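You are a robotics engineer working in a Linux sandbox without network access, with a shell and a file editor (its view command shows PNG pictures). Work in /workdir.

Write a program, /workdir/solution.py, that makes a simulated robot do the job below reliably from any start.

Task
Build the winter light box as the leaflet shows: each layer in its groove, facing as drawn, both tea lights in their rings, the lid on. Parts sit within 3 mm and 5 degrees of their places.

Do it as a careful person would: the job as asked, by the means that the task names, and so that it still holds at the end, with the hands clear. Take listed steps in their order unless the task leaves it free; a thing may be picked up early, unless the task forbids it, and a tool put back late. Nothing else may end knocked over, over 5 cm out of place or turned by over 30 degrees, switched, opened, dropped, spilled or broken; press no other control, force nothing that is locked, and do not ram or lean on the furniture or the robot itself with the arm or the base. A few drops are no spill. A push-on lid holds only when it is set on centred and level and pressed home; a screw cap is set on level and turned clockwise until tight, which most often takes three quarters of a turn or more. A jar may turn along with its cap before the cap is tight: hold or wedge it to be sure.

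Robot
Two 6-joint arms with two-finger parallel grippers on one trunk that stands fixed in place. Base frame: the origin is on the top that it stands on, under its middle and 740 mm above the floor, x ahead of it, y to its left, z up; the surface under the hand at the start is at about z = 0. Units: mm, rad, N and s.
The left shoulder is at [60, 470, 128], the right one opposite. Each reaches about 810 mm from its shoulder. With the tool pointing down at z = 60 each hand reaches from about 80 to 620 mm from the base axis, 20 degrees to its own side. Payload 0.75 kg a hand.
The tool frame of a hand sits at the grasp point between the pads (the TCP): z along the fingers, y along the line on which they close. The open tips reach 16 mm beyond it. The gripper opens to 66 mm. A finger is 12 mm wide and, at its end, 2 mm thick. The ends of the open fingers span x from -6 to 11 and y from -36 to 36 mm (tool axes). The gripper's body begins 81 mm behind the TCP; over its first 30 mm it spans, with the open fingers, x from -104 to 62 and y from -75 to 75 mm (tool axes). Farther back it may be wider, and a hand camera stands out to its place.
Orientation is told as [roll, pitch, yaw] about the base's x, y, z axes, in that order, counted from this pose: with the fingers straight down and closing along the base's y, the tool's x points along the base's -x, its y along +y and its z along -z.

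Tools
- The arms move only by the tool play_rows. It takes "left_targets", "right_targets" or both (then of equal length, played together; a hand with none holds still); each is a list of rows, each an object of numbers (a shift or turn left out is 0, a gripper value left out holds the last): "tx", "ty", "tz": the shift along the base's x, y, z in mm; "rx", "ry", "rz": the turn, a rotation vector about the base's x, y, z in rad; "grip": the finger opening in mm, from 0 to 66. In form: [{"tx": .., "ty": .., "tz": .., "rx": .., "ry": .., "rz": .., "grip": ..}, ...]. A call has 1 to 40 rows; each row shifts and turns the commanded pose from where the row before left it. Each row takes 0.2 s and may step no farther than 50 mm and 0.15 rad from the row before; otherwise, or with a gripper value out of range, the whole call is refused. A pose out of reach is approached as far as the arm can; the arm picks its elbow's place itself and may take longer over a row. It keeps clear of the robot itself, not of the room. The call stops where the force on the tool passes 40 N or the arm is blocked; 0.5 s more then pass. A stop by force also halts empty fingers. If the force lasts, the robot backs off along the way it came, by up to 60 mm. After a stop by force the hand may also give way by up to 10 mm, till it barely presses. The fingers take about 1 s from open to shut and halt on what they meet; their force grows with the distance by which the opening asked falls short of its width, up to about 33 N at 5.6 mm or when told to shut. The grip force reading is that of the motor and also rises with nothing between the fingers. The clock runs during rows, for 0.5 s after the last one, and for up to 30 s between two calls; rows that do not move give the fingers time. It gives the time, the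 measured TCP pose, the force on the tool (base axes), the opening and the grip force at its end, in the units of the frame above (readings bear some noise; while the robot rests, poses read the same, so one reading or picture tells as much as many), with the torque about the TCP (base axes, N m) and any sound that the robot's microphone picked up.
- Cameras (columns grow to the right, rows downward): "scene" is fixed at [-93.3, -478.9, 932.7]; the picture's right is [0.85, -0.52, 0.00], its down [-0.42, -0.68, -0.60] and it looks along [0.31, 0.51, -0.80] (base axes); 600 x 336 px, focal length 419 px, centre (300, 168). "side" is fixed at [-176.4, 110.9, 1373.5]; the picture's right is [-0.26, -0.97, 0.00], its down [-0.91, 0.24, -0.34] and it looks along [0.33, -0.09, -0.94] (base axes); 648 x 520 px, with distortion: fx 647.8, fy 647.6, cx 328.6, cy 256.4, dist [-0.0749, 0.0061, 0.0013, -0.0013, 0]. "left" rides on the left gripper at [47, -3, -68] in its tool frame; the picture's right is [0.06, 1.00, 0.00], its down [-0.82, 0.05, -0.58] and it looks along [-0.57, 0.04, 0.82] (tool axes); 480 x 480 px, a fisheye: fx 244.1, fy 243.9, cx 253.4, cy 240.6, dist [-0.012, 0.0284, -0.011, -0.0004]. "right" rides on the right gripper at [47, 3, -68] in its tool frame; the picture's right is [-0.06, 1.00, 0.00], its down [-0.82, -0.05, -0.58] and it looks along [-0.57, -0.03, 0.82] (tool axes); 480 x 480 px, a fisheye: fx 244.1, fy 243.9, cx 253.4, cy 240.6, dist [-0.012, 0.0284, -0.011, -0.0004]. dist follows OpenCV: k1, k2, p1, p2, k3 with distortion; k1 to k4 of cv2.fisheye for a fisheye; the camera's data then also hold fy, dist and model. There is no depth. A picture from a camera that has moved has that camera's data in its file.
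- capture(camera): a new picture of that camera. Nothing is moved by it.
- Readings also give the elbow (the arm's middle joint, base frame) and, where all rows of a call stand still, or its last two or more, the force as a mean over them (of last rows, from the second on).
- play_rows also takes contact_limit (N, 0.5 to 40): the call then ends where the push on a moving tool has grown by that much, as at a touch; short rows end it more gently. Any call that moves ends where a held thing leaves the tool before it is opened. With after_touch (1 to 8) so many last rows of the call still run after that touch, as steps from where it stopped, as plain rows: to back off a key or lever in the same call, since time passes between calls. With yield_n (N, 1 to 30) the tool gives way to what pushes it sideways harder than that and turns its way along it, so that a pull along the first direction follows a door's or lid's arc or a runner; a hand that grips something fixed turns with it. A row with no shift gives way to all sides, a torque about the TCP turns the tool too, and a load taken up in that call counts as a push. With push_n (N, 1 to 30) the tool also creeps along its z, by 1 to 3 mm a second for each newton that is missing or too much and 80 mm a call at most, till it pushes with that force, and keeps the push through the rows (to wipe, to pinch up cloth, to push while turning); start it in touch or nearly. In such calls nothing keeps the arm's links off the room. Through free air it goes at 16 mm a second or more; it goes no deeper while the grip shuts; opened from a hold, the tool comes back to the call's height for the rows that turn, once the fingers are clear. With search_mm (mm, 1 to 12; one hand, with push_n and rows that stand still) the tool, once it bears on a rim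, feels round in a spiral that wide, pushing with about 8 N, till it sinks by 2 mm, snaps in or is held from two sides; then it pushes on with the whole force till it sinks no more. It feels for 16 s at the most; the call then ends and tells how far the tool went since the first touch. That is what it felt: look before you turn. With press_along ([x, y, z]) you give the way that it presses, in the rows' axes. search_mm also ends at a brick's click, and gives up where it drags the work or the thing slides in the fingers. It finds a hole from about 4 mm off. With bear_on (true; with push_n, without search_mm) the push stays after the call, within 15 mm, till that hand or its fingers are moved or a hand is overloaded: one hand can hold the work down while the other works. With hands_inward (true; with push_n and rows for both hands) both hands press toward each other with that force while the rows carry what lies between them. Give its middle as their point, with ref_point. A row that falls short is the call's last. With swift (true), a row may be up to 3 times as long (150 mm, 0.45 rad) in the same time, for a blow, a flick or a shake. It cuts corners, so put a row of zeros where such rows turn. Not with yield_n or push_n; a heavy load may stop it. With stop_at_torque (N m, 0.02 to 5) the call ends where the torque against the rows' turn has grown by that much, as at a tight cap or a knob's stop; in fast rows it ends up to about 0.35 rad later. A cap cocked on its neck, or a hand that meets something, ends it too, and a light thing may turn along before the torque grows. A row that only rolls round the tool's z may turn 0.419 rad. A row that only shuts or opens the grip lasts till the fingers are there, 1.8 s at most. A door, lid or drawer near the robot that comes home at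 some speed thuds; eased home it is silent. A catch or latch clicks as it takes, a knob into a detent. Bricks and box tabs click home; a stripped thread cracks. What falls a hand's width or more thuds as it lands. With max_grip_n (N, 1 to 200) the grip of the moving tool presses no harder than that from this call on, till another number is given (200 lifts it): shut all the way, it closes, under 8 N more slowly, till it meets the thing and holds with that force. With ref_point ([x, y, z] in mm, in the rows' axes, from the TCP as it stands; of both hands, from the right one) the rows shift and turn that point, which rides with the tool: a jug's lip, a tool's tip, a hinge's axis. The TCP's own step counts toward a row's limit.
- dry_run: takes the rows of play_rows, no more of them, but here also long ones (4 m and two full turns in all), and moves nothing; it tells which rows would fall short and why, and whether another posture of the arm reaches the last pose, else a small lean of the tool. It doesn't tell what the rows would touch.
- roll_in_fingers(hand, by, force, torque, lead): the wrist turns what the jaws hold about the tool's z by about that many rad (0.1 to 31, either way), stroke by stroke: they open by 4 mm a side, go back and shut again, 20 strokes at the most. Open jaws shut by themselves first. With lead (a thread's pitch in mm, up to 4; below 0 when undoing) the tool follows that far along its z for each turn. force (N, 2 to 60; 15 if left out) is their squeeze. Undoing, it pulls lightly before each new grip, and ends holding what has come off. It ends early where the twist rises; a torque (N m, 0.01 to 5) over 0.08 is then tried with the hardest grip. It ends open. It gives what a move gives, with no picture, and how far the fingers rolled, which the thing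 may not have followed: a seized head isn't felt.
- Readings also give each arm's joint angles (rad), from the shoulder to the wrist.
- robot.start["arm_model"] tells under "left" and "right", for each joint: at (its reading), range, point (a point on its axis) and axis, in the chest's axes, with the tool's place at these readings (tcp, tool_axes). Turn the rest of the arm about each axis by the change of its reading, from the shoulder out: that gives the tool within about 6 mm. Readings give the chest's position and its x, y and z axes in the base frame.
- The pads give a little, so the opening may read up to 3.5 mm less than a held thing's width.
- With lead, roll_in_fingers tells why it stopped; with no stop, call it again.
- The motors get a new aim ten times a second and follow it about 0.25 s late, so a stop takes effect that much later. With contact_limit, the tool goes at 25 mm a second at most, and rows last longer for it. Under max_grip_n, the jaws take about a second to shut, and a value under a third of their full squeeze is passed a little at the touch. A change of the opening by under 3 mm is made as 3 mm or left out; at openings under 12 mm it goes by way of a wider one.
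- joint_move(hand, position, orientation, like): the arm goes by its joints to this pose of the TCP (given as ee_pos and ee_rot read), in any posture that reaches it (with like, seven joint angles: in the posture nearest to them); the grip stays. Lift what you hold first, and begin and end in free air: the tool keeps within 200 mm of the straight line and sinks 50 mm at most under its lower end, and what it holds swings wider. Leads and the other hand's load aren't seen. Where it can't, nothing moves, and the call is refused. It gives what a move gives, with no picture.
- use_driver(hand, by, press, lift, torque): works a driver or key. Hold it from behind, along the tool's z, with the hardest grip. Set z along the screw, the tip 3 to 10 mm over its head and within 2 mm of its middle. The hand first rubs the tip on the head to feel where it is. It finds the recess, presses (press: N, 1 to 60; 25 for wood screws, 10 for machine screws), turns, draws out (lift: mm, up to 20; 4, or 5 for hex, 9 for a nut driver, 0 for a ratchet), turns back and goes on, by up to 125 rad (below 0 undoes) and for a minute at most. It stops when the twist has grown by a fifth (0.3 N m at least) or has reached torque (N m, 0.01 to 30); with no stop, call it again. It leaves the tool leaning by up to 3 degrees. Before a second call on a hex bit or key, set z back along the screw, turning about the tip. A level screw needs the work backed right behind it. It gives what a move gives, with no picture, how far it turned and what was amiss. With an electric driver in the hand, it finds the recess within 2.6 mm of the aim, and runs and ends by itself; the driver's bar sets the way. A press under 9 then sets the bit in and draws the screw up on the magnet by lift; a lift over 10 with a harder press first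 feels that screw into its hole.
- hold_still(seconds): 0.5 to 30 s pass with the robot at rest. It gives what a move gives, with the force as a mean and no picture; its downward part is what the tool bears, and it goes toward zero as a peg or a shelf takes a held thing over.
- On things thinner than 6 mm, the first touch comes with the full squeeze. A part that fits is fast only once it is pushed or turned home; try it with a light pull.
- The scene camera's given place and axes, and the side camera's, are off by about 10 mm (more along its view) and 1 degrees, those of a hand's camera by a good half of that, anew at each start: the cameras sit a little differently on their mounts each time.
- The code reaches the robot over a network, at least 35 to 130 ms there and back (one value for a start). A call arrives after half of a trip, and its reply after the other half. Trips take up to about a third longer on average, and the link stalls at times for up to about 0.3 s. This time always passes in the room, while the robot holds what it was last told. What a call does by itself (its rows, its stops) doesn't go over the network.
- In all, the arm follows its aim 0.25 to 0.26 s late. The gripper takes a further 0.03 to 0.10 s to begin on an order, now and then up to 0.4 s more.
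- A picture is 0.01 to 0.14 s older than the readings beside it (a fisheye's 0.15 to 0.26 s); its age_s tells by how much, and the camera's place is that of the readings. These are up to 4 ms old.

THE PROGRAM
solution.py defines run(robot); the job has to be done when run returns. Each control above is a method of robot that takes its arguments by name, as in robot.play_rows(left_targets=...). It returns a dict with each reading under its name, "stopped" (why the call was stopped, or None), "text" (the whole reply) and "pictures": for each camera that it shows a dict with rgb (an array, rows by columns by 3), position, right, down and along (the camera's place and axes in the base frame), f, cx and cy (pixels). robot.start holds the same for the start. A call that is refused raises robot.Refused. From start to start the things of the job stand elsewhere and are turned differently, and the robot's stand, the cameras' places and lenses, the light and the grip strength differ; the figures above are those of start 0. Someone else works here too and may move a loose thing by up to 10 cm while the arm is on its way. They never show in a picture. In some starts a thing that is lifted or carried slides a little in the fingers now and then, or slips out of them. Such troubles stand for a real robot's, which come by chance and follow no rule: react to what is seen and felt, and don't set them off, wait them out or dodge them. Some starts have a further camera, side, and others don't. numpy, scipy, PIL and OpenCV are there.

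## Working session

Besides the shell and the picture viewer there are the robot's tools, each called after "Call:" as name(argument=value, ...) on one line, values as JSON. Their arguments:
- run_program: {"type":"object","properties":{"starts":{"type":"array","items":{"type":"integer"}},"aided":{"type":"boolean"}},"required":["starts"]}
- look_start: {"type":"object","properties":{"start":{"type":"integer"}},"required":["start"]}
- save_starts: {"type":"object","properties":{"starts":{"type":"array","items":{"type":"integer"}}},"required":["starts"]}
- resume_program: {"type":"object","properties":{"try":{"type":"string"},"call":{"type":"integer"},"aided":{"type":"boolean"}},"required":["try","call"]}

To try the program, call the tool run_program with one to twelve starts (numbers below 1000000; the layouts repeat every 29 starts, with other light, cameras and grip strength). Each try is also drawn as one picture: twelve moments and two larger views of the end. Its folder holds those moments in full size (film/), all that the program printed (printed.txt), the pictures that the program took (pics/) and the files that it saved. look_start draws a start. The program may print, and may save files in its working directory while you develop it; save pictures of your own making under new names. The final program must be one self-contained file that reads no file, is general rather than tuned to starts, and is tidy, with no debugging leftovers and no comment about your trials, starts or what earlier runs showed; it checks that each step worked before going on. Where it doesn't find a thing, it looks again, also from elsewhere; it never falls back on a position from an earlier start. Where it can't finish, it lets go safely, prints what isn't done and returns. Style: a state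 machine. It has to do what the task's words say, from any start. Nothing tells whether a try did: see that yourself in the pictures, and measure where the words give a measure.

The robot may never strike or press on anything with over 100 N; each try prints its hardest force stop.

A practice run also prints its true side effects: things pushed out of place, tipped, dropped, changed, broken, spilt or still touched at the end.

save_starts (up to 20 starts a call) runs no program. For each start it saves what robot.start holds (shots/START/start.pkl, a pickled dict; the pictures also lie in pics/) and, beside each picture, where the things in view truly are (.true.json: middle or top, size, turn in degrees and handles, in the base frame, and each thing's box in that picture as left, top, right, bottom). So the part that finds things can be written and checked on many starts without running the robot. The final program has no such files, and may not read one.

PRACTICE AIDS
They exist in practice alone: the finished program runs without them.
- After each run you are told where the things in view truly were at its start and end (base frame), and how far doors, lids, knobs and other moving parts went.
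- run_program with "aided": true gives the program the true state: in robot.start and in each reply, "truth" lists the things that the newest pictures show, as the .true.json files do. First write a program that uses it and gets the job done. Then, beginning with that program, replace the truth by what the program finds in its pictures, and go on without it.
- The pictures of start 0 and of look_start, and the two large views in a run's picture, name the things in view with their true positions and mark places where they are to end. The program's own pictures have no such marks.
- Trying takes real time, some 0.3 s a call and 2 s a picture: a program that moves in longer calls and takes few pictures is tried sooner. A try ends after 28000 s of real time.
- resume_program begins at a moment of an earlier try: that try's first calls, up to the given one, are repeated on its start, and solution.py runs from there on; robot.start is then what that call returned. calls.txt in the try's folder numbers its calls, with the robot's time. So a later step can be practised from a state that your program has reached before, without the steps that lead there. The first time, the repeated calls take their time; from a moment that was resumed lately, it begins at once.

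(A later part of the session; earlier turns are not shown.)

```bash
cd /workdir && cat src/00_head.py src/10_geometry.py src/15_arm_model.py src/20_camera.py
```

```text
"""Builds the winter light box: two tea lights, seven layers and the lid.

The hand cameras do all the measuring. Wire models of the kit are fitted to their pictures,
which tells where the hands, the case and the held part are. One hand works while the other
watches from the side. A state machine (class Builder) takes each part through the same steps.

Lengths are in mm. The kit's frame and the case's frame have their origin on the table under
the middle of the case, with x toward the leaflet.
"""
import math
from collections import Counter
from contextlib import suppress
from enum import Enum, auto

import cv2
import numpy as np
from scipy.linalg import block_diag
from scipy.spatial.transform import Rotation

BOARD_TOP, CASE_FLOOR, RING_TOP, CASE_TOP = 6.0, 13.4, 18.5, 107.0
SEAT_LEVEL = 14.0
STANDS = [(3, 200), (53, 200), (103, 200), (153, 200), (53, -200), (103, -200), (153, -200)]
GROOVES = [7.0 - 13 * i for i in range(7)]
GROOVE_WIDTH = 3.8
RINGS = [(54.0, 34.0), (54.0, -34.0)]
LAYER_ORDER = ["blue", "purple", "teal", "green", "brown", "white", "red"]
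LID_SEAT = (-32.0, 0.0, 97.0)


class Setback(Exception):
    """A step did not work out."""
# ---------------------------------------------------------------------------
# Poses
# ---------------------------------------------------------------------------
X, Y, Z = np.eye(3)
TOOL_DOWN = np.diag([-1.0, 1.0, -1.0])


def turn(vector):
    return cv2.Rodrigues(np.asarray(vector, float))[0]


def turn_vector(matrix):
    return Rotation.from_matrix(matrix).as_rotvec()


def pose(position=(0, 0, 0), axes=np.eye(3)):
    T = np.eye(4)
    T[:3, :3], T[:3, 3] = axes, position
    return T


def flat_pose(x, y, yaw, z=0.0):
    return pose((x, y, z), turn(Z * yaw))


def inverse(T):
    return pose(-T[:3, :3].T @ T[:3, 3], T[:3, :3].T)


def apply(T, points):
    return np.asarray(points, float) @ T[:3, :3].T + T[:3, 3]


def nudged(T, delta):
    """T shifted and turned in its own axes."""
    return T @ pose(delta[:3], turn(delta[3:]))


def offset(T0, T1):
    """The delta with nudged(T0, delta) == T1."""
    D = inverse(T0) @ T1
    return np.r_[D[:3, 3], turn_vector(D[:3, :3])]


def yaw_of(T):
    return math.atan2(T[1, 0], T[0, 0])


def tilt_of(T):
    return math.acos(min(1.0, T[2, 2]))


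def wrap(angle, period=2 * math.pi):
    return (angle + period / 2) % period - period / 2


def spread(shift, degrees):
    """Covariance of a pose delta from its standard deviations in mm and degrees."""
    return np.diag(np.r_[np.broadcast_to(shift, 3), np.radians(np.broadcast_to(degrees, 3))] ** 2)


def about(point, axes, cov):
    """A covariance given about a point and for other axes, told for the pose that they belong to."""
    carry = np.block([[axes, np.cross(point, axes.T).T], [np.zeros((3, 3)), axes]])
    return carry @ cov @ carry.T


def unit(v):
    return v / (np.linalg.norm(v, axis=-1, keepdims=True) + 1e-12)


def effort(T0, T1):
    """The size of a move in mm, with a turn counted as the way of a point 250 mm out."""
    delta = offset(T0, T1)
    return max(np.linalg.norm(delta[:3]), 250 * np.linalg.norm(delta[3:]))


def raised(T, height):
    return pose(Z * height) @ T


def tool_axes(yaw, tilt):
    """The tool facing `yaw` degrees from ahead, its fingers `tilt` degrees forward from straight down."""
    return turn(Z * math.radians(yaw)) @ turn(Y * math.radians(-tilt)) @ TOOL_DOWN
# ---------------------------------------------------------------------------
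# The arms' geometry
# ---------------------------------------------------------------------------
JOINT_LOW = np.array([-3.054, -1.815, 0.035, -3.054, -1.833, -3.054])
JOINT_HIGH = np.array([3.054, 1.222, 3.107, 3.054, 2.199, 3.054])
JOINT_READINGS = [0, 1, 3, 4, 5, 6]
LINKS = np.array([[0, 0, 0], [0, 0, 0], [59.55, 0, 300], [0, 0, 200], [0, 0, 100], [0, 0, 100]])
TOOL_LENGTH, WRIST_LENGTH, FOREARM = 99.7, 199.7, 300.0
UPPER_ARM, ELBOW_CRANK = math.hypot(59.55, 300), math.atan2(59.55, 300)


class Posture:
    """An arm's joints, with the places of its axes and of its tool."""

    def __init__(self, side, q):
        self.side, self.q = side, np.asarray(q, float)
        R, p = np.eye(3), shoulder(side)
        self.axes, self.joints = np.zeros((6, 3)), np.zeros((6, 3))
        for j, axis in enumerate((-side * Z, Y, Y, -side * Z, Y, -side * Z)):
            p = p + R @ LINKS[j]
            self.axes[j], self.joints[j] = R @ axis, p
            R = R @ turn(axis * self.q[j])
        self.tool = pose(p + TOOL_LENGTH * R[:, 2], R)

    def slopes(self):
        """How the tool moves with each joint, in the tool's axes."""
        R = self.tool[:3, :3]
        return np.vstack([R.T @ np.cross(self.axes, self.tool[:3, 3] - self.joints).T, R.T @ self.axes.T])

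    def weight_torques(self):
        """The torques (N m) with which the arm's weight pulls at the joints."""
        places = np.vstack([(self.joints[1:5] + self.joints[2:6]) / 2, apply(self.tool, (-10, 0, -110))])
        weights = 0.00981 * np.array([0.8, 0.35, 0.35, 0.2, 0.7])
        return np.array([self.axes[j] @ np.cross(weights[max(j - 1, 0):] @ (places[max(j - 1, 0):] - self.joints[j]), -Z)
                         for j in range(6)])


def shoulder(side):
    return np.array([60.0, 470.0 * side, 128.0])


def joints_for(side, T, margin=0.0):
    """The joint angles (elbow up) that put the tool at T, or None if they come too near a limit."""
    x, y, z = T[:3, 3] - WRIST_LENGTH * T[:3, 2] - shoulder(side)
    out = math.hypot(x, y)
    cosine = (out * out + z * z - UPPER_ARM ** 2 - FOREARM ** 2) / (2 * UPPER_ARM * FOREARM)
    if abs(cosine) > math.cos(7 * margin):
        return None
    swing, bend = math.atan2(y, x), math.acos(cosine)
    upper = math.atan2(out, z) - math.atan2(FOREARM * math.sin(bend), UPPER_ARM + FOREARM * math.cos(bend))
    W = (turn(Z * swing) @ turn(Y * (upper + bend))).T @ T[:3, :3]
    q = np.array([-side * swing, upper - ELBOW_CRANK, bend + ELBOW_CRANK, -side * math.atan2(W[1, 2], W[0, 2]),
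                  math.acos(np.clip(W[2, 2], -1, 1)), -side * math.atan2(W[2, 1], -W[2, 0])])
    return q if np.all(q > JOINT_LOW + margin) and np.all(q < JOINT_HIGH - margin) else None
# ---------------------------------------------------------------------------
# Pictures
# ---------------------------------------------------------------------------
FISHEYE_RADIUS = 272
# A camera's gains are set so that its picture's average, and then the board, shows in this colour.
AVERAGE_RGB, BOARD_RGB = (97.5, 87, 74), (101, 89.5, 73.5)
# A tint is the logarithm of red over green, of blue over green and, scaled down, of the brightness.
TINTS = {"board": (0.10, -0.17, 0.69), "wood": (0.21, -0.38, 0.71), "white": (0.04, -0.08, 0.77),
         "blue": (-0.15, 0.22, 0.68), "purple": (0.21, 0.19, 0.72), "teal": (-0.35, -0.07, 0.69),
         "green": (-0.22, -0.29, 0.72), "brown": (0.25, -0.24, 0.68), "red": (0.60, -0.03, 0.67),
         "scarlet": (0.90, 0.05, 0.70)}


def tint_of(rgb):
    level = np.log(rgb + 12)
    return np.stack([level[..., 0] - level[..., 1], level[..., 2] - level[..., 1], 0.15 * level.mean(-1)], -1)


def likeness(tints, colour):
    """How well tints match a named colour, from 0 to 1; strong colours are allowed to vary more."""
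    width = 0.04 + 0.25 * math.dist(TINTS[colour], TINTS["board"])
    return 1 / (1 + (((tints - TINTS[colour]) / width) ** 2).sum(-1))


class Picture:
    """One camera picture with its lens model and the maps that fitting needs."""
    BINS = 8

    def __init__(self, data, gains):
        self.rgb = (np.asarray(data["rgb"]) * gains).astype(np.float32)
        self.height, self.width = self.rgb.shape[:2]
        self.focal = np.array([data["f"], data.get("fy", data["f"])], float)
        self.centre = np.array([data["cx"], data["cy"]], float)
        self.dist = np.asarray(data.get("dist", np.zeros(5)), float)
        self.fisheye = data.get("model") == "fisheye"
        u, _, vt = np.linalg.svd(np.array([data["right"], data["down"], data["along"]], float).T)
        self.stated = pose(data["position"], u @ vt)
        self.smooth = cv2.GaussianBlur(self.rgb, (0, 0), 0.7)
        self.tints = tint_of(cv2.GaussianBlur(self.rgb, (0, 0), 1.0))
        self.usable = np.zeros((self.height, self.width), np.uint8)
        self.usable[3:-3, 3:-3] = 1
        if self.fisheye:
            v, u = np.indices(self.usable.shape)
            self.usable[np.hypot(u - self.centre[0], v - self.centre[1]) > FISHEYE_RADIUS] = 0
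        self._edge_maps = {}

    def project(self, q):
        """Pixels of points in the camera's axes."""
        k = self.dist
        if self.fisheye:
            r = np.hypot(q[..., 0], q[..., 1]) + 1e-9
            t = np.minimum(np.arctan2(r, q[..., 2]), 1.6)
            t2 = t * t
            m = q[..., :2] * (t * (1 + t2 * (k[0] + t2 * (k[1] + t2 * (k[2] + t2 * k[3])))) / r)[..., None]
        else:
            m = np.clip(q[..., :2] / np.maximum(q[..., 2:], 1e-3), -1.5, 1.5)
            x, y = m[..., 0], m[..., 1]
            r2 = x * x + y * y
            g = 1 + r2 * (k[0] + r2 * (k[1] + r2 * k[4]))
            m = np.stack([x * g + 2 * k[2] * x * y + k[3] * (r2 + 2 * x * x),
                          y * g + k[2] * (r2 + 2 * y * y) + 2 * k[3] * x * y], -1)
        return m * self.focal + self.centre

    def project_slope(self, q):
        """Pixels, and how they change with the points."""
        uv = self.project(q)
        return uv, np.stack([(self.project(q + 0.01 * e) - uv) * 100 for e in (X, Y, Z)], -1)

    def rays(self, uv):
        """Unit directions of pixels in the camera's axes."""
        uv = np.asarray(uv, float).reshape(-1, 1, 2)
        K = np.array([[self.focal[0], 0, self.centre[0]], [0, self.focal[1], self.centre[1]], Z])
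        m = (cv2.fisheye.undistortPoints if self.fisheye else cv2.undistortPoints)(uv, K, self.dist)
        return unit(np.c_[m.reshape(-1, 2), np.ones(len(m))])

    def lookup(self, image, uv):
        """Nearest pixels of a map; points outside the picture take its border."""
        return image[np.clip(np.rint(uv[..., 1]), 0, self.height - 1).astype(int),
                     np.clip(np.rint(uv[..., 0]), 0, self.width - 1).astype(int)]

    def sees(self, uv):
        return self.lookup(self.usable, uv) > 0

    def profiles(self, uv, normal, reach):
        """Colour change along short lines across edges: steps, strength, signed change."""
        steps = np.arange(-reach - 0.5, reach + 0.6, 0.5)
        along = normal[:, ::-1] * [1, -1]
        line = uv[:, None] + normal[:, None] * steps[None, :, None]
        colour = sum(cv2.remap(self.smooth, (line + k * along[:, None]).astype(np.float32), None,
                               cv2.INTER_CUBIC, borderMode=cv2.BORDER_REPLICATE) for k in (-1.2, 0, 1.2)) / 3
        change = colour[:, 2:] - colour[:, :-2]
        strength = np.linalg.norm(change, axis=2) * self.sees(line[:, 1:-1])
        return steps[1:-1], strength, colour[:, 1:-1]

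    def edge_maps(self, blur):
        """For each edge direction, how near each pixel is to an edge of that direction."""
        if "sharp" not in self._edge_maps:
            level = np.log(cv2.GaussianBlur(self.rgb, (0, 0), 1.0) + 25)
            gx, gy = (cv2.Sobel(level, cv2.CV_32F, i, 1 - i, scale=0.125) for i in (1, 0))
            xx, yy, xy = (gx * gx).sum(2), (gy * gy).sum(2), (gx * gy).sum(2)
            size = np.sqrt(np.hypot(xx - yy, 2 * xy)) * self.usable
            size = size * size / (size * size + 0.05 ** 2)
            angle = np.arctan2(2 * xy, xx - yy)
            self._edge_maps["sharp"] = [size * np.maximum(np.cos(angle - 2 * np.pi * b / self.BINS), 0) ** 4
                                        for b in range(self.BINS)]
        if blur not in self._edge_maps:
            maps = np.stack([cv2.GaussianBlur(m.astype(np.float32), (0, 0), blur)
                             for m in self._edge_maps["sharp"]], -1)
            self._edge_maps[blur] = np.sqrt(maps)
        return self._edge_maps[blur]
```

```bash
cd /workdir && cat src/30_fit.py src/40_shapes.py
```

```text
# ---------------------------------------------------------------------------
# Fitting wire models to pictures
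# ---------------------------------------------------------------------------
class Shape:
    """Points along a thing's edges, boxes that stand for its bulk, and patches of known colour."""

    def __init__(self):
        self.points, self.tangents = np.zeros((0, 3)), np.zeros((0, 3))
        self.faces = np.zeros((0, 2, 3))
        self.boxes = np.zeros((0, 2, 3))
        self.rounds, self.patches = [], []

    def add(self, points, tangents, faces=0.0):
        self.points = np.vstack([self.points, points])
        self.tangents = np.vstack([self.tangents, np.broadcast_to(tangents, (len(points), 3))])
        self.faces = np.vstack([self.faces, np.broadcast_to(faces, (len(points), 2, 3))])

    def line(self, a, b, step, faces=0.0):
        """A straight edge; faces are the normals of the two faces at it, each times its width."""
        a, b = np.array(a, float), np.array(b, float)
        count = max(1, round(math.dist(a, b) / step))
        self.add(a + np.outer((np.arange(count) + 0.5) / count, b - a), unit(b - a), faces)

    def path(self, corners, step):
        for a, b in zip(corners, corners[1:]):
            self.line(a, b, step)

    def circle(self, centre, radius, count):
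        a = np.arange(count) * 2 * np.pi / count
        self.add(centre + radius * np.c_[np.cos(a), np.sin(a), 0 * a], np.c_[-np.sin(a), np.cos(a), 0 * a])

    def box(self, a, b):
        self.boxes = np.vstack([self.boxes, [[np.minimum(a, b), np.maximum(a, b)]]])

    def block(self, a, b, step):
        """A box with its twelve edges."""
        self.box(a, b)
        middle, half = np.add(a, b) / 2, np.diag(np.abs(np.subtract(b, a)) / 2)
        for along, u, v in (np.roll(half, k, 0) for k in range(3)):
            for i, j in ((1, 1), (1, -1), (-1, 1), (-1, -1)):
                faces = 2 * np.array([i * unit(u) * v.sum(), j * unit(v) * u.sum()])
                self.line(middle + i * u + j * v - along, middle + i * u + j * v + along, step, faces)

    def turned(self, profile, count):
        """A convex body about the z axis, from (radius, height) pairs; only its outline shows."""
        a = np.arange(72) * 2 * np.pi / 72
        self.rounds.append((np.vstack([np.c_[r * np.cos(a), r * np.sin(a), z + 0 * a] for r, z in profile]), count))

    def patch(self, points, colour, weight):
        """Points that have this colour or, with a negative weight, that do not."""
        self.patches.append((np.array(points, float), colour, weight))

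    def edges_from(self, eye):
        """The edge points, and their directions, that can be told apart from this place."""
        back = eye - self.points
        widths = np.einsum("nij,nj->ni", self.faces, back) / (back * back).sum(1, keepdims=True)
        keep = (widths.min(1) <= 0) & (widths.max(1) >= 0) | (widths.min(1) > 0.012)
        points, tangents = [self.points[keep]], [self.tangents[keep]]
        for vertices, count in self.rounds:
            rays = unit(vertices - eye)
            ahead = unit(rays.mean(0))
            right = unit(np.cross(ahead, (0.36, 0.48, 0.8)))
            flat = rays @ np.c_[right, np.cross(ahead, right)] / np.maximum(rays @ ahead, 0.02)[:, None]
            ring = vertices[cv2.convexHull((1000 * flat).astype(np.float32), returnPoints=False).ravel()]
            sides = np.roll(ring, -1, 0) - ring
            lengths = np.linalg.norm(sides, axis=1)
            ends = np.cumsum(lengths)
            at = (np.arange(count) + 0.5) / count * ends[-1]
            side = np.searchsorted(ends, at)
            tangents.append(unit(sides)[side])
            points.append(ring[side] + tangents[-1] * (at - ends[side] + lengths[side])[:, None])
        return np.vstack(points), np.vstack(tangents)

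    def hides(self, eye, points, margin):
        """Which of the points lie behind this shape (all in its own axes)."""
        if not len(self.boxes):
            return np.zeros(len(points), bool)
        ray = points - eye
        ray = 1 / np.where(np.abs(ray) < 1e-9, 1e-9, ray)
        low = (self.boxes[:, 0] - margin - eye) * ray[:, None]
        high = (self.boxes[:, 1] + margin - eye) * ray[:, None]
        enter, leave = np.minimum(low, high).max(2), np.maximum(low, high).min(2)
        return ((enter < leave) & (enter < 1) & (leave > 0)).any(1)


class Node:
    """A pose to be estimated, of a thing (with a shape) or of a camera (with a picture).

    It is given relative to its parent node, or to the base frame if it has none."""

    def __init__(self, T, cov=None, shape=None, picture=None, parent=None):
        self.T, self.cov, self.shape, self.picture, self.parent = T, cov, shape, picture, parent

    @property
    def world(self):
        return self.T if self.parent is None else self.parent.world @ self.T

    def chain(self):
        return [self] + (self.parent.chain() if self.parent else [])


def point_slopes(node, world_points):
    """How points that ride on a node move with that node's delta, in base axes."""
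    T = node.world
    R, arm = T[:3, :3], world_points - T[:3, 3]
    return np.concatenate([np.broadcast_to(R, (len(arm), 3, 3)),
                           np.cross(R.T[None], arm[:, None]).transpose(0, 2, 1)], 2)


def in_view(camera, thing, points, others):
    """Which points of a thing (in its own axes) the camera can see, and their pixels."""
    eye = camera.world[:3, 3]
    uv = camera.picture.project(apply(inverse(camera.world) @ thing.world, points))
    keep = camera.picture.sees(uv)
    for other in [thing] + [o for o in others if o is not thing]:
        if keep.any():
            into = inverse(other.world)
            keep[keep] = ~other.shape.hides(apply(into, eye), apply(into @ thing.world, points[keep]), -0.15)
    return keep, uv


class Sighting:
    """The edge points of one thing that one camera should see."""

    def __init__(self, camera, thing, others=()):
        self.camera, self.thing = camera, thing
        eye = apply(inverse(thing.world), camera.world[:3, 3])
        points, tangents = thing.shape.edges_from(eye)
        keep, uv = in_view(camera, thing, points, others)
        keep = np.flatnonzero(keep & (np.linalg.norm(np.cross(tangents, unit(points - eye)), axis=1) > 0.15))
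        keep = keep[np.unique(uv[keep] // 3 @ (1, 1000), return_index=True)[1]]
        self.points, self.tangents = points[keep], tangents[keep]
        self.hit = np.zeros(len(keep), bool)

    def linearise(self, free):
        """Pixels, edge normals and the pixels' slopes for the deltas of the free nodes."""
        view = inverse(self.camera.world)
        world = apply(self.thing.world, self.points)
        uv, slope = self.camera.picture.project_slope(apply(view, world))
        slope = slope @ view[:3, :3]
        along = unit(np.einsum("nij,nj->ni", slope, self.tangents @ self.thing.world[:3, :3].T))
        J = np.zeros((len(uv), 2, 6 * len(free)))
        for i, node in enumerate(free):
            sign = (node in self.thing.chain()) - (node in self.camera.chain())
            if sign:
                J[:, :, 6 * i:6 * i + 6] = sign * slope @ point_slopes(node, world)
        return uv, along[:, ::-1] * [-1, 1], J


def sweep(camera, shape, places, others, count):
    """Roughest fit: the few flat poses (x, y, yaw, z) at which the shape's colours match best."""
    picture, view = camera.picture, inverse(camera.world)
    for other in others:
        into = inverse(other.world)
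        places = places[~other.shape.hides(apply(into, camera.world[:3, 3]), apply(into, places[:, [0, 1, 3]] + 15 * Z), 0)]
    x, y, yaw, z = places.T
    cos, sin, score = np.cos(yaw), np.sin(yaw), np.zeros(len(places))
    for points, colour, weight in shape.patches:
        match = (likeness(picture.tints, colour) - 0.3) * picture.usable * weight / len(points)
        for a, b, c in points:
            score += picture.lookup(match, picture.project(apply(view, np.c_[x + a * cos - b * sin, y + a * sin + b * cos, z + c])))
    for _ in range(count if len(places) else 0):
        best = score.argmax()
        if score[best] < 0.1:
            break
        yield flat_pose(*places[best])
        score[np.hypot(x - x[best], y - y[best]) + np.abs(yaw - yaw[best]) * shape.points.max() / 2 < 30] = 0


def grid(*axes):
    return np.stack(np.meshgrid(*axes), -1).reshape(-1, len(axes)).astype(float)


WIDE_SEARCH, FINE_SEARCH = ((6, 1200), (3, 600), (1.5, 400)), ((3, 300), (1.5, 200))


def search(node, sightings, rounds=WIDE_SEARCH):
    """Coarse fit: tries poses of one node from its prior and moves it to the best one."""
    sightings = [s for s in sightings if len(s.points)]
    if not sightings:
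        return
    rng = np.random.default_rng(0)
    root = np.linalg.cholesky(node.cov + 1e-12 * np.eye(6))
    parts = []
    for s in sightings:
        uv, normal, J = s.linearise([node])
        pick = rng.permutation(len(uv))[:max(40, 500 * len(uv) // sum(len(k.points) for k in sightings))]
        bins = np.rint(np.arctan2(normal[:, 1], normal[:, 0]) / np.pi * Picture.BINS).astype(int) % Picture.BINS
        parts.append((s.camera.picture, uv[pick], bins[pick], J[pick] @ root))
    seeds, width = np.zeros((1, 6)), 1.1
    for blur, count in rounds:
        for _ in range(3):
            tries = np.vstack([seeds, seeds[rng.integers(len(seeds), size=count)] + width * rng.normal(size=(count, 6))])
            score, total = 0.0, 0
            for picture, uv, bins, J in parts:
                at = uv + (tries @ J.reshape(-1, 6).T).reshape(len(tries), -1, 2)
                u = np.clip(at[..., 0] + 0.5, 0, picture.width - 1).astype(int)
                v = np.clip(at[..., 1] + 0.5, 0, picture.height - 1).astype(int)
                score, total = score + picture.edge_maps(blur)[v, u, bins].sum(1), total + len(uv)
            score = score / total - 0.0015 * (tries ** 2).sum(1)
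            seeds, width = tries[np.argsort(-score)[:25]], width * 0.68
    node.T = nudged(node.T, root @ seeds[0])


def refine(free, sightings, priors=None, widths=(3.0, 2.0, 1.3, 0.9, 0.7, 0.7)):
    """Fine fit: pulls the models' edges onto the pictures' edges.

    Moves the free nodes and returns their covariance. Each sighting's `hit` then tells which of
    its points lie on an edge."""
    priors = priors or [n.T for n in free]
    stiffness = block_diag(*[np.linalg.inv(n.cov + 1e-12 * np.eye(6)) for n in free])
    information = stiffness
    sightings = [s for s in sightings if len(s.points)]
    for width in widths:
        rows, found, worth = [], [], []
        for s in sightings:
            uv, normal, J = s.linearise(free)
            steps, strength, colour = s.camera.picture.profiles(uv, normal, math.ceil(2.5 * width + 1))
            before, here, after = strength[:, :-2], strength[:, 1:-1], strength[:, 2:]
            contrast = here / (colour[:, 1:-1].mean(2) + 25)
            peak = (here > before) & (here >= after) & (before > 0) & (after > 0)
            found.append(steps[1:-1] + 0.25 * (before - after) / np.minimum(before - 2 * here + after, -1e-6))
            worth.append(peak * contrast ** 2 / (contrast ** 2 + 0.07 ** 2))
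            rows.append(np.einsum("ni,nij->nj", normal, J))
        if not rows:
            break
        A, found, worth = np.vstack(rows), np.vstack(found), np.vstack(worth)
        away = np.concatenate([offset(p, n.T) for p, n in zip(priors, free)])
        delta = np.zeros(len(away))
        for _ in range(5):
            gap = np.where(worth > 0, found - (A @ delta)[:, None], 0)
            share = worth * np.exp(-0.5 * (gap / width) ** 2)
            share /= share.sum(1, keepdims=True) + 0.15
            weight = share.sum(1) / (2.0 * width) ** 2
            pull = (share * gap).sum(1) / (2.0 * width) ** 2
            information = stiffness + (A.T * weight) @ A
            delta += np.linalg.solve(information, A.T @ pull - stiffness @ (away + delta))
        for i, node in enumerate(free):
            node.T = nudged(node.T, delta[6 * i:6 * i + 6])
        first = 0
        for s in sightings:
            part = slice(first, first + len(s.points))
            s.hit = (worth[part] * (np.abs(gap[part]) < 0.9)).max(1) > 0.3
            first = part.stop
    return np.linalg.inv(information)


def support(sightings, things):
    """The share of these things' edge points that were found in the pictures."""
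    hits = [s.hit for s in sightings if s.thing in things]
    return sum(h.sum() for h in hits) / max(sum(map(len, hits)), 25)
# ---------------------------------------------------------------------------
# Shapes of the kit's parts and of the robot
# ---------------------------------------------------------------------------
def kit_shape():
    s = Shape()
    s.path([(x, y, BOARD_TOP) for x, y in ((-107, -330), (-107, 330), (192.5, 330), (192.5, -330), (-107, -330))], 12)
    for x, y in STANDS:
        for k in (1, -1):
            s.block((x + 2.05 * k, y - 44.9, 0), (x + 9.85 * k, y + 44.9, 21.75), 9)
    s.patch([(x + k, y + u, 22) for x, y in STANDS for k in (-6, 6) for u in (-30, 0, 30)], "wood", 0.5)
    s.patch([(x, y + u, z) for x, y in STANDS for u in (-50, 0, 50) for z in (30, 92)], "board", -0.5)
    s.patch([(x, y, 6) for x in (-90, 115, 170) for y in (-305, -100, -50, 0, 50, 100, 305)], "board", 0.5)
    s.patches += CASE.patches
    above = s.points[:, 2] >= BOARD_TOP
    s.points, s.tangents, s.faces = s.points[above], s.tangents[above], s.faces[above]
    return s


def case_shape():
    s = Shape()
    s.box((-80, -70, BOARD_TOP), (80, 70, CASE_FLOOR))
    s.line((-80, -58, CASE_FLOOR), (-80, 58, CASE_FLOOR), 6)
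    s.line((80, -70, CASE_FLOOR), (80, 70, CASE_FLOOR), 6)
    flanks = [-80] + [x + k * GROOVE_WIDTH / 2 for x in sorted(GROOVES) for k in (-1, 1)] + [16]
    for k in (1, -1):
        outside, bottom, face = 70 * k, 64 * k, 58.5 * k
        s.box((-80, face, CASE_FLOOR), (16, outside, CASE_TOP - 4))
        s.box((-80, bottom, CASE_FLOOR), (16, outside, CASE_TOP))
        s.line((18, outside, CASE_FLOOR), (80, outside, CASE_FLOOR), 5)
        s.line((-80, outside, CASE_TOP), (16, outside, CASE_TOP), 4)
        for x in (-80, 16):
            s.line((x, outside, CASE_FLOOR), (x, outside, CASE_TOP), 6)
            s.line((x, face, CASE_FLOOR), (x, face, CASE_TOP - 4), 6)
            s.line((x, outside, CASE_TOP), (x, bottom, CASE_TOP), 3)
        for a, b in zip(flanks[::2], flanks[1::2]):
            s.path([(a + 2, bottom, CASE_TOP), (a + 2, face, CASE_TOP),
                    (b - 2, face, CASE_TOP), (b - 2, bottom, CASE_TOP)], 2.7)
        for x in flanks[1:-1]:
            s.line((x, face, CASE_FLOOR + 5), (x, face, CASE_TOP - 5), 12)
        for x in GROOVES:
            s.line((x - 2.5, bottom, CASE_TOP), (x + 2.5, bottom, CASE_TOP), 2.5)
    for x, y in RINGS:
        for radius in (19.9, 23.4):
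            s.circle(np.array([x, y, RING_TOP]), radius, 24)
    s.patch(np.vstack([grid((-70, -30, 10), (-64, 64), (30, 65, 100)), grid((26, 72), (-62, 0, 62), [14])]), "wood", 1.0)
    s.patch(np.vstack([grid((-70, -20, 30, 70), (-86, 86), [6]), grid((-96, 96), (-60, 0, 60), [6])]), "wood", -0.5)
    return s


def layer_shape():
    s = Shape()
    s.block((-1.45, -62.85, -45.85), (1.45, 62.85, 45.85), 2.5)
    return s


def light_shape():
    s = Shape()
    s.turned([(18.75, 0), (18.75, 17.7)], 70)
    s.circle(17.7 * Z, 18.75, 50)
    s.turned([(2.6, 17.7), (4.45, 24.2), (1, 37)], 24)
    s.box((-17, -8, 0), (17, 8, 17.5))
    s.box((-8, -17, 0), (8, 17, 17.5))
    s.box((-2, -2, 17), (2, 2, 31))
    around = np.array([apply(flat_pose(0, 0, k * math.pi / 5), X) for k in range(10)])
    s.patch(13 * around + 18 * Z, "white", 1.0)
    s.patch(27 * around + 10 * Z, "white", -1.0)
    s.patch([22 * Z], "wood", 0.5)
    return s


def lid_shape():
    s = Shape()
    s.block((-51.8, -73.7, 0), (51.8, 73.7, 12.75), 3)
    s.turned([(6.9, 18.2), (10.6, 20.7), (10.6, 32.8), (7.4, 34.8), (0.1, 36)], 40)
    s.box((-7, -7, 12), (7, 7, 34))
    s.patch(grid((-44, 44), (-66, -22, 22, 66), [13]), "scarlet", 1.0)
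    s.patch(np.vstack([grid((-63, 63), (-60, 0, 60), [8]), grid((-40, 40), (-85, 85), [8])]), "scarlet", -0.5)
    return s


def boxes_shape(*boxes):
    s = Shape()
    for a, b in boxes:
        s.box(a, b)
    return s


def finger_points(opening, *edges):
    """Edges of one finger, measured from its pad, as pairs of end points on both fingers."""
    return [(np.array(edges) + Y * opening / 2) * (1, k, 1) for k in (1, -1)]


def finger_shape(opening):
    """The finger edges that the hand's own camera sees."""
    s = Shape()
    for edges in finger_points(opening, ((6, 0.02, 17.79), (-1, -0.07, 17.63)), ((-2.94, 0.15, 15), (-27.39, 7.03, -52)),
                               ((8.12, 2.59, 16), (16.45, 21.1, -26)), ((-1.49, 2.68, -8), (-16.76, 6.93, -50))):
        for (a, b), step in zip(edges, (1.2, 3, 2.3, 4.5)):
            s.line(a, b, step)
    return s


def finger_hulls(opening):
    """Points on the back and the sides of each finger, which tapers from its root to its tip."""
    tip, root = np.array([[-2, 0, 17.7], [7.8, 2, 17.7]]), np.array([[-36, 9.5, -78], [26, 42, -78]])
    points = []
    for share in np.linspace(0, 1, 13):
        low, high = tip + share * (root - tip)
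        across, through = (np.linspace(low[i], high[i], 2 + int((high[i] - low[i]) / 10)) for i in (0, 1))
        points += [grid(across, high[1:2], high[2:]), grid(across[[0, -1]], through[:-1], high[2:])]
    return finger_points(opening, *np.vstack(points))


def hand_shape():
    """The hand behind its fingers: rail, camera, housing and wrist."""
    s = Shape()
    s.block((-30, -77, -108), (28, 77, -78), 12)
    s.block((28, -11, -94), (66, 11, -62), 12)
    s.block((-108, -32, -150), (-30, 32, -100), 14)
    s.block((-33, -33, -230), (33, 33, -108), 22)
    for x in (-15, 0, 14):
        s.line((x, -77, -78), (x, 77, -78), 12)
    return s


CASE, LAYER, LIGHT, LID, HAND = case_shape(), layer_shape(), light_shape(), lid_shape(), hand_shape()
KIT = kit_shape()
LEAFLET = boxes_shape(((0, -245, 0), (80, 245, 295)))
LEAFLET_POSE = pose((207, 0, 0), turn(Y * math.radians(25)))
TRUNK = boxes_shape(((-45, -45, 0), (45, 45, 110)), ((-250, -28, 110), (20, 28, 900)),
                    *[((60 - r, y - r, 0), (60 + r, y + r, top)) for y in (470, -470) for r, top in ((90, 25), (55, 190))])
LINK = boxes_shape(((-42, -42, -40), (42, 42, 340)))
```

```bash
cd /workdir && cat src/50_arm.py src/60_parts.py
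```

```text
# ---------------------------------------------------------------------------
# Moving an arm
# ---------------------------------------------------------------------------
JOINT_READING_NOISE = 0.0006
SAG = np.array([0.0, 0.0028, 0.0028, 0.004, 0.004, 0.0])
FRICTION = np.array([0.004, 0.002, 0.003, 0.002, 0.002, 0.002])
FRICTION_UNDER_LOAD = np.array([0.0, 0.0012, 0.001, 0.0, 0.0, 0.0])
BRISK, CALM, GENTLE = 34.0, 14.0, 4.0
WIDE_OPEN, EMPTY = 66.0, 0.7


class Calibration:
    """Learns from pictures how far the true tool lies from the one that is read.

    A Gaussian process: offsets of the joints and of the shoulder, give under the arm's weight,
    and a rest that varies smoothly with the posture."""
    JOINTS = np.array([0.015, 0.02, 0.02, 0.04, 0.04, 0.04])
    BASE = np.array([8.0, 8.0, 3.0, 0.005, 0.005, 0.02])
    REST = spread(1.3, 0.2)

    def __init__(self):
        self.samples = []
        self.last_miss = np.zeros(6)

    def features(self, posture):
        slopes, back = posture.slopes(), posture.tool[:3, :3].T
        lever = np.cross(np.eye(3), posture.tool[:3, 3] - 250 * X).T
        base = np.block([[back, back @ lever], [np.zeros((3, 3)), back]])
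        return np.hstack([slopes * self.JOINTS, slopes * posture.weight_torques() * 0.002, base * self.BASE])

    def nearness(self, q, width=0.55):
        return np.exp(-0.5 * (((self.q - q) / width) ** 2).sum(-1))

    def reading_noise(self, posture):
        slopes = posture.slopes() * JOINT_READING_NOISE
        return slopes @ slopes.T + spread(0.2, 0.03)

    def learn(self, posture, T, cov):
        error = offset(posture.tool, T)
        self.samples = [s for s in self.samples if np.abs(s[0] - posture.q).max() > 0.04][-59:]
        self.samples.append((posture.q, error, self.features(posture), cov + self.reading_noise(posture)))
        self.q, errors, features, noise = map(np.array, zip(*self.samples))
        self.F = np.vstack(features)
        self.K = np.linalg.inv(self.F @ self.F.T + np.kron(self.nearness(self.q[:, None]), self.REST) + block_diag(*noise))
        self.weights = self.K @ errors.ravel()
        self.last_miss = np.zeros(6)
        self.last_miss = error - self.error(posture)

    def error(self, posture):
        if not self.samples:
            return np.zeros(6)
        return (self.features(posture) @ (self.F.T @ self.weights)
                + self.REST @ (self.nearness(posture.q) @ self.weights.reshape(-1, 6))
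                + self.last_miss * self.nearness(posture.q, 0.25)[-1])

    def doubt(self, posture):
        F = self.features(posture)
        cov = F @ F.T + self.REST
        if self.samples:
            shared = F @ self.F.T + np.kron(self.nearness(posture.q), self.REST)
            cov = cov - shared @ self.K @ shared.T
        return 1.5 * cov + self.reading_noise(posture) + spread(0.8, 0.15)


class Arm:
    """One arm with its hand and camera. Poses given to it are true poses, not readings."""

    def __init__(self, robot, name):
        self.robot, self.name, self.side = robot, name, 1 if name == "left" else -1
        self.calibration = Calibration()
        self.hand = Node(np.eye(4), shape=HAND)
        self.partner = self.held = None
        self.read(robot.start)
        self.aim, self.slack = self.posture.q, np.zeros(6)
        self.gains = np.ones(3)
        self.lens = Picture(robot.start["pictures"][name], self.gains)
        self.mount = self.stated_mount = inverse(self.hand.T) @ self.lens.stated

    def read(self, reply):
        self.posture = Posture(self.side, np.array(reply[self.name + "_joint angles"])[JOINT_READINGS])
        self.opening = reply[self.name + "_opening"]
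        self.hand.T = self.tool_at(self.posture)

    def tool_at(self, posture):
        return nudged(posture.tool, self.calibration.error(posture))

    def joints_for(self, T, margin=0.0):
        """The joint readings at which the tool is truly at T, or None."""
        error = self.calibration.error(self.posture)
        for passes in (2, 1, 0):
            q = joints_for(self.side, T @ inverse(nudged(np.eye(4), error)), 0.0 if passes else margin)
            if q is None or not passes:
                return q
            error = self.calibration.error(Posture(self.side, q))

    def play(self, rows, **options):
        for first in range(0, len(rows), 40):
            reply = self.robot.play_rows(**{self.name + "_targets": rows[first:first + 40]}, **options)
            self.read(reply)
            self.partner.read(reply)
            if reply["stopped"] or "out of reach" in reply["text"]:
                self.aim, self.slack = self.posture.q, np.zeros(6)
                raise Setback(f"the {self.name} arm stopped: {reply['stopped'] or 'out of reach'}")

    def command_for(self, q, slack):
        """The command that holds the joints at q against their weight, and their friction."""
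        load = Posture(self.side, q).weight_torques()
        friction = FRICTION + FRICTION_UNDER_LOAD * np.abs(load)
        return Posture(self.side, q - SAG * load + friction * slack).tool, friction

    def follow(self, path, pace, **options):
        """Moves along a list of joint angles, easing in and out, at most `pace` mm a row.

        The slack tells where each joint stands in the band that its friction leaves it."""
        path = np.vstack([self.posture.q, path])
        tools = [Posture(self.side, q).tool for q in path]
        way = np.cumsum([0.0] + [effort(a, b) + 1e-6 for a, b in zip(tools, tools[1:])])
        time = np.linspace(0, 1, math.ceil(1.5 * way[-1] / pace) + 2)[1:]
        lag = self.aim - path[0]
        lag -= np.clip(lag, -1.5 * JOINT_READING_NOISE, 1.5 * JOINT_READING_NOISE)
        slack = np.clip(self.slack + lag / self.command_for(path[0], 0)[1], -1, 1)
        rows, last, command = [], path[0], self.command_for(path[0], slack)[0]
        for at in way[-1] * time * time * (3 - 2 * time):
            q = np.array([np.interp(at, way, joint) for joint in path.T])
            slack, last = np.clip(slack + (q - last) / 0.0004, -1, 1), q
            before, command = command, self.command_for(q, slack)[0]
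            step = np.r_[command[:3, 3] - before[:3, 3], turn_vector(command[:3, :3] @ before[:3, :3].T)]
            parts = math.ceil(effort(before, command) / 36 + 1e-6)
            rows += [dict(zip(("tx", "ty", "tz", "rx", "ry", "rz"), (step / parts).tolist()))] * parts
        self.aim, self.slack = last, slack
        self.play(rows + [{}], **options)
        if effort(self.posture.tool, tools[-1]) > 25:
            raise Setback(f"the {self.name} arm fell short")

    def swing(self, q):
        self.follow(np.linspace(self.posture.q, q, 16)[1:], BRISK)

    def line_to(self, T):
        """The joint angles along the straight line to T, or None if the arm cannot follow it."""
        count = math.ceil(effort(self.hand.T, T) / 12 + 1e-6)
        delta = offset(self.hand.T, T)
        path = [self.joints_for(nudged(self.hand.T, delta * (i + 1) / count)) for i in range(count)]
        if any(q is None for q in path) or np.abs(np.diff([self.posture.q] + path, axis=0)).max() > 0.5:
            return None
        return path

    def glide(self, T, pace=CALM, **options):
        """Moves the tool to T in a straight line."""
        path = self.line_to(T)
        if path is None:
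            raise Setback(f"the {self.name} arm cannot reach there")
        self.follow(path, pace, **options)

    def settle(self, T, within):
        """Glides to T, and again while the readings show that the tool is not there."""
        for _ in range(4):
            self.glide(T, CALM if effort(self.hand.T, T) > 20 else GENTLE)
            if math.dist(self.hand.T[:3, 3], T[:3, 3]) < within:
                break

    def rise(self, height, pace=CALM):
        """Goes straight up by this much, or as far as the arm can."""
        for step in np.arange(height, 1, -10):
            path = self.line_to(raised(self.hand.T, step))
            if path:
                self.follow(path, pace)
                break

    def grip(self, opening):
        if abs(opening - self.opening) > 1:
            self.play([{"grip": float(opening)}, {}, {}])

    def shut(self, force):
        self.play([{"grip": 0.0}, {}, {}], max_grip_n=force)

    def capture(self):
        return Picture(self.robot.capture(camera=self.name)["pictures"][self.name], self.gains)

    def balance(self, seen, colour):
        """Sets the camera's gains so that what was seen in one colour will show in the other."""
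        self.gains = np.clip(self.gains * colour / (seen + 1e-3), 0.2, 8)

    def find_mount(self):
        """Finds where the camera really sits from how it sees the fingers, half and wide open."""
        mount = Node(self.stated_mount, spread(5, 0.6))
        views = []
        for opening in (24.0, WIDE_OPEN):
            self.grip(opening)
            picture = self.capture()
            self.balance(picture.rgb.mean((0, 1)), AVERAGE_RGB)
            views.append((Node(np.eye(4), picture=picture, parent=mount), Node(np.eye(4), shape=finger_shape(self.opening))))
        search(mount, [Sighting(*view) for view in views])
        sightings = [Sighting(*view) for view in views]
        refine([mount], sightings, [self.stated_mount])
        if support(sightings, [fingers for _, fingers in views]) < 0.6:
            raise Setback(f"the {self.name} camera does not show its fingers")
        self.mount = mount.T

    def eye(self):
        """Takes a picture, with the fingers masked out, as a node that rides on the hand."""
        picture = self.capture()
        mask = np.zeros_like(picture.usable)
        for hull in finger_hulls(self.opening):
            uv = picture.project(apply(inverse(self.mount), hull))
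            cv2.fillConvexPoly(mask, cv2.convexHull(np.rint(uv).astype(np.int32)), 1)
        picture.usable[cv2.dilate(mask, np.ones((5, 5), np.uint8)) > 0] = 0
        self.hand.cov = self.calibration.doubt(self.posture)
        if self.opening > WIDE_OPEN - 5:
            self.lens = picture
        return Node(self.mount, picture=picture, parent=self.hand)

    def limbs(self, posture):
        """The hand, the upper arm and the forearm in this posture."""
        joints, across = posture.joints, posture.axes[1]
        return [Node(self.tool_at(posture), shape=HAND)] + [
            Node(pose(a, np.c_[np.cross(across, unit(b - a)), across, unit(b - a)]), shape=LINK)
            for a, b in ((joints[1], joints[2]), (joints[2], joints[4]))]

    def bulk(self, posture):
        """The limbs and a box around the fingers."""
        fingers = np.vstack(finger_hulls(self.opening))
        return self.limbs(posture) + [Node(self.tool_at(posture), shape=boxes_shape((fingers.min(0), fingers.max(0))))]
# ---------------------------------------------------------------------------
# The parts: how each kind is held and how it goes into its place
# ---------------------------------------------------------------------------
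PINCH = np.array([2.5, 0.0, 12.0])
TABLE_X, TABLE_Y = (0, 560), (-600, 600)


def grasp_at(point, yaw, tilt):
    """The tool's pose, in a part's frame, that has the point between the ends of the pads."""
    axes = tool_axes(yaw, tilt)
    return pose(point - axes @ PINCH, axes)


class Stage:
    """A pose relative to the seat, and by how much the part may lie beside it (x, y) or above it (z).

    In a guided stage the seat leads the part, so only the hand is watched."""

    def __init__(self, T, within, guided=False):
        self.T, self.within, self.guided = T, np.array(within, float), guided
        self.snag = 7.0 if guided else max(3.3, within[2] + 1)

    def allows(self, miss):
        return bool(np.all(miss < self.within) and np.all(-miss < self.within * (1, 1, 2)))


class Way:
    """The way to a seat: over it, near it, lined up just short of touching, then in by stages."""

    def __init__(self, over, near, lined_up, *stages):
        self.over, self.near, self.lined_up, self.stages = over, near, lined_up, stages


class Part(Node):
    """A thing to be put into the case. `T` is None while its place is not known."""

    def __init__(self, name, shape, seat):
        super().__init__(None, shape=shape)
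        self.name, self.seat = name, pose(seat)

    def miss(self, target):
        """How far the marked points are from where they lie at the target pose, in its axes."""
        return apply(inverse(target) @ self.world, self.marks) - self.marks

    def fills(self, opening):
        """Whether shut fingers that read this opening hold the part."""
        return self.widths[0] < opening < self.widths[1]

    def come_to_rest(self):
        """Takes the pose that a holder gives it, and returns whether it is in one."""
        return False

    def squared(self):
        """Its pose in the hand once the pads have centred it and squared it up."""
        axis = self.T[:3, self.main_axis]
        R = turn(np.cross(axis, unit(axis * self.free_ways)))
        return pose((R @ (self.T[:3, 3] - PINCH) + PINCH) * (1, 0, 1), R @ self.T[:3, :3])

    def doubt_in_hand(self):
        tool = inverse(self.T)
        return about(apply(tool, PINCH), tool[:3, :3], self.play_in_hand)


class RoundPart(Part):
    """A part that stands on any flat spot and is taken from above by something round."""
    main_axis, free_ways, room = 2, (1, 0, 1), 7.0
    play_in_hand = spread((2.5, 0.5, 2.5), (2, 3, 2))
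    stopovers = [pose(place) for place in grid((-45, 135), range(-160, 161, 80), [BOARD_TOP])]

    def places(self, scene, eye):
        """Where it may be, judging by the colours in a picture."""
        places = grid(np.arange(*TABLE_X, self.search_step), np.arange(*TABLE_Y, self.search_step),
                      np.radians(self.search_turns), [BOARD_TOP / 2])
        return sweep(eye, self.shape, places, scene.blockers(eye.parent) + [scene.leaflet], 4)

    def has_colour(self, scene):
        return scene.colour_of(self, self.shape.patches[0][0], [self.colour, "board", "wood"]) == self.colour

    def way_down(self):
        return Way(pose(self.lift * Z), pose(20 * Z), Stage(pose(8 * Z), (4, 4, 4)), Stage(pose(), (4, 4, 2)))


class Light(RoundPart):
    colour, marks = "white", np.zeros((1, 3))
    search_step, search_turns = 4, [0]
    widths, open_width, release_width, squeeze = (32.0, 40.0), 54.0, 47.0, 12
    hover, lift, turns = 45.0, 45.0, range(-180, 180, 15)
    doubt = spread((4, 4, 3), (7, 7, 0.01))

    def __init__(self, name, ring):
        super().__init__(name, LIGHT, (*ring, SEAT_LEVEL))

    def grasps(self, side):
        return [(grasp_at(13.5 * Z, yaw, tilt), 0.06 * abs(tilt))
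                for yaw in range(-180, 180, 15) for tilt in (-12, 0, 12, 22, 32)]

    def way_in(self, side):
        return Way(pose(105 * Z), pose(24 * Z), Stage(pose(7.5 * Z), (0.9, 0.9, 1.8)), Stage(pose(0.3 * Z), (2, 2, 1.6)))

    def sits_at(self, seat):
        error = inverse(seat) @ self.world
        return np.hypot(*error[:2, 3]) < 2.2 and -5 < error[2, 3] < 1.8 and tilt_of(error) < math.radians(4)


class Lid(RoundPart):
    colour, marks = "scarlet", grid((-50, 50), (-72, 72), [0])
    search_step, search_turns = 8, range(0, 180, 15)
    widths, open_width, release_width, squeeze = (15.0, 24.0), 46.0, 40.0, 200
    hover, lift, turns = 42.0, 40.0, (0, 180)
    doubt = spread((4, 4, 3), (3, 3, 5))

    def __init__(self):
        super().__init__("lid", LID, LID_SEAT)

    def grasps(self, side):
        return [(grasp_at(23.5 * Z, yaw, tilt), 0.06 * abs(tilt - 10))
                for yaw in range(-180, 180, 15) for tilt in (0, 10, 20, 30, 40)]

    def way_in(self, side):
        """One corner of the rim goes over the case first and is drawn against it; then the lid levels out."""
        def at(out, depth, slant):
            corner = np.array([48.8, 70.8, 0])
            axes = turn(np.radians([-2.8, 4.1, 0]) * slant)
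            return pose(corner + (out, out, CASE_TOP - LID_SEAT[2] - depth) - axes @ corner, axes)

        return Way(at(1.5, -32, 1), at(1.5, -16, 1), Stage(at(1.7, -3.5, 1), (1.5, 1.5, 2.5)),
                   Stage(at(1.7, 5, 1), (2.5, 2.5, 1.8)), Stage(at(-1.3, 5, 1), (1.4, 1.4, 2)),
                   Stage(at(-2.2, 6, 0), (3, 3, 2.5)), Stage(pose(-0.5 * Z), (2, 2, 2)))

    def sits_at(self, seat):
        return min(np.abs(self.miss(seat @ flat_pose(0, 0, yaw))).max() for yaw in (0, math.pi)) < 2.2


class Layer(Part):
    main_axis, free_ways, room = 0, (0, 1, 0), 1.0
    play_in_hand = spread((2.5, 0.3, 2.5), (0.5, 3, 0.5))
    stopovers = []
    marks = np.array([[0.0, 63.0, -46.0], [0.0, -63.0, -46.0], [0.0, 0.0, 20.0]])
    widths, open_width, release_width, squeeze = (EMPTY, 5.0), 32.0, 8.0, 200
    hover, lift, turns = 36.0, 112.0, (0,)
    doubt = about(-40 * Z, np.eye(3), spread((0.6, 2.5, 1.0), (0.7, 2, 0.6)))

    def __init__(self, colour, groove):
        super().__init__(colour + " layer", LAYER, (groove, 0, SEAT_LEVEL + 46))
        self.colour = colour

    def places(self, scene, eye):
        return [scene.kit.T @ pose((x, y, BOARD_TOP + 46)) for x, y in STANDS]

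    def has_colour(self, scene):
        return scene.colour_of(self, grid([0], range(-58, 59, 4), [46]), LAYER_ORDER + ["board"]) == self.colour

    def grasps(self, side):
        return [(grasp_at(np.array([0, out * side, 38]), -90 * side, tilt), 0.1 * abs(tilt - 28) + 0.12 * out)
                for tilt in (10, 20, 28, 36, 44) for out in (14, 22, 30)]

    def way_in(self, side):
        """The near corner goes first and finds its groove, then the far one; then the layer levels out."""
        def at(out, depth, slant):
            corner = np.array([0, 63 * side, -46])
            place = corner + (0, (out - 63) * side, CASE_TOP - SEAT_LEVEL - depth)
            axes = turn(X * math.radians(-slant * side))
            return pose(place - axes @ corner, axes)

        return Way(at(62, -26, 4), at(62, -13, 4), Stage(at(62, -3.5, 4), (1.3, 1.5, 2.2)),
                   Stage(at(63.2, 5.5, 4), (1.4, 1.3, 2.2)), Stage(at(63.6, 15, 3), (2, 2.2, 2.5)),
                   *[Stage(at(63, depth, 0), (4, 4, high), guided=True) for depth, high in ((30, 4), (62, 4), (88.5, 2))])

    def way_down(self):
        """Back into a stand."""
        return Way(pose(self.lift * Z), pose(32 * Z), Stage(pose(20 * Z), (0.7, 3, 2)), Stage(pose(Z), (2, 4, 2.5)))

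    def sits_at(self, seat):
        """The grooves leave it no way to lie lower than its seat, and little to lie to one side."""
        miss = self.miss(seat)
        return np.abs(miss[:, 0]).max() < 2.5 and np.abs(miss[:, 1]).max() < 5 and miss[:, 2].max() < 2.5

    def come_to_rest(self):
        """A stand holds the layer upright; returns whether it is in one."""
        for x, y in STANDS:
            upright = pose((x, self.T[1, 3], BOARD_TOP + 46))
            if abs(self.T[1, 3] - y) < 30 and np.abs(offset(upright, self.T) / (6, 1, 4, 0.1, 0.15, 0.1)).max() < 1:
                self.T = upright
                return True
        return False
```

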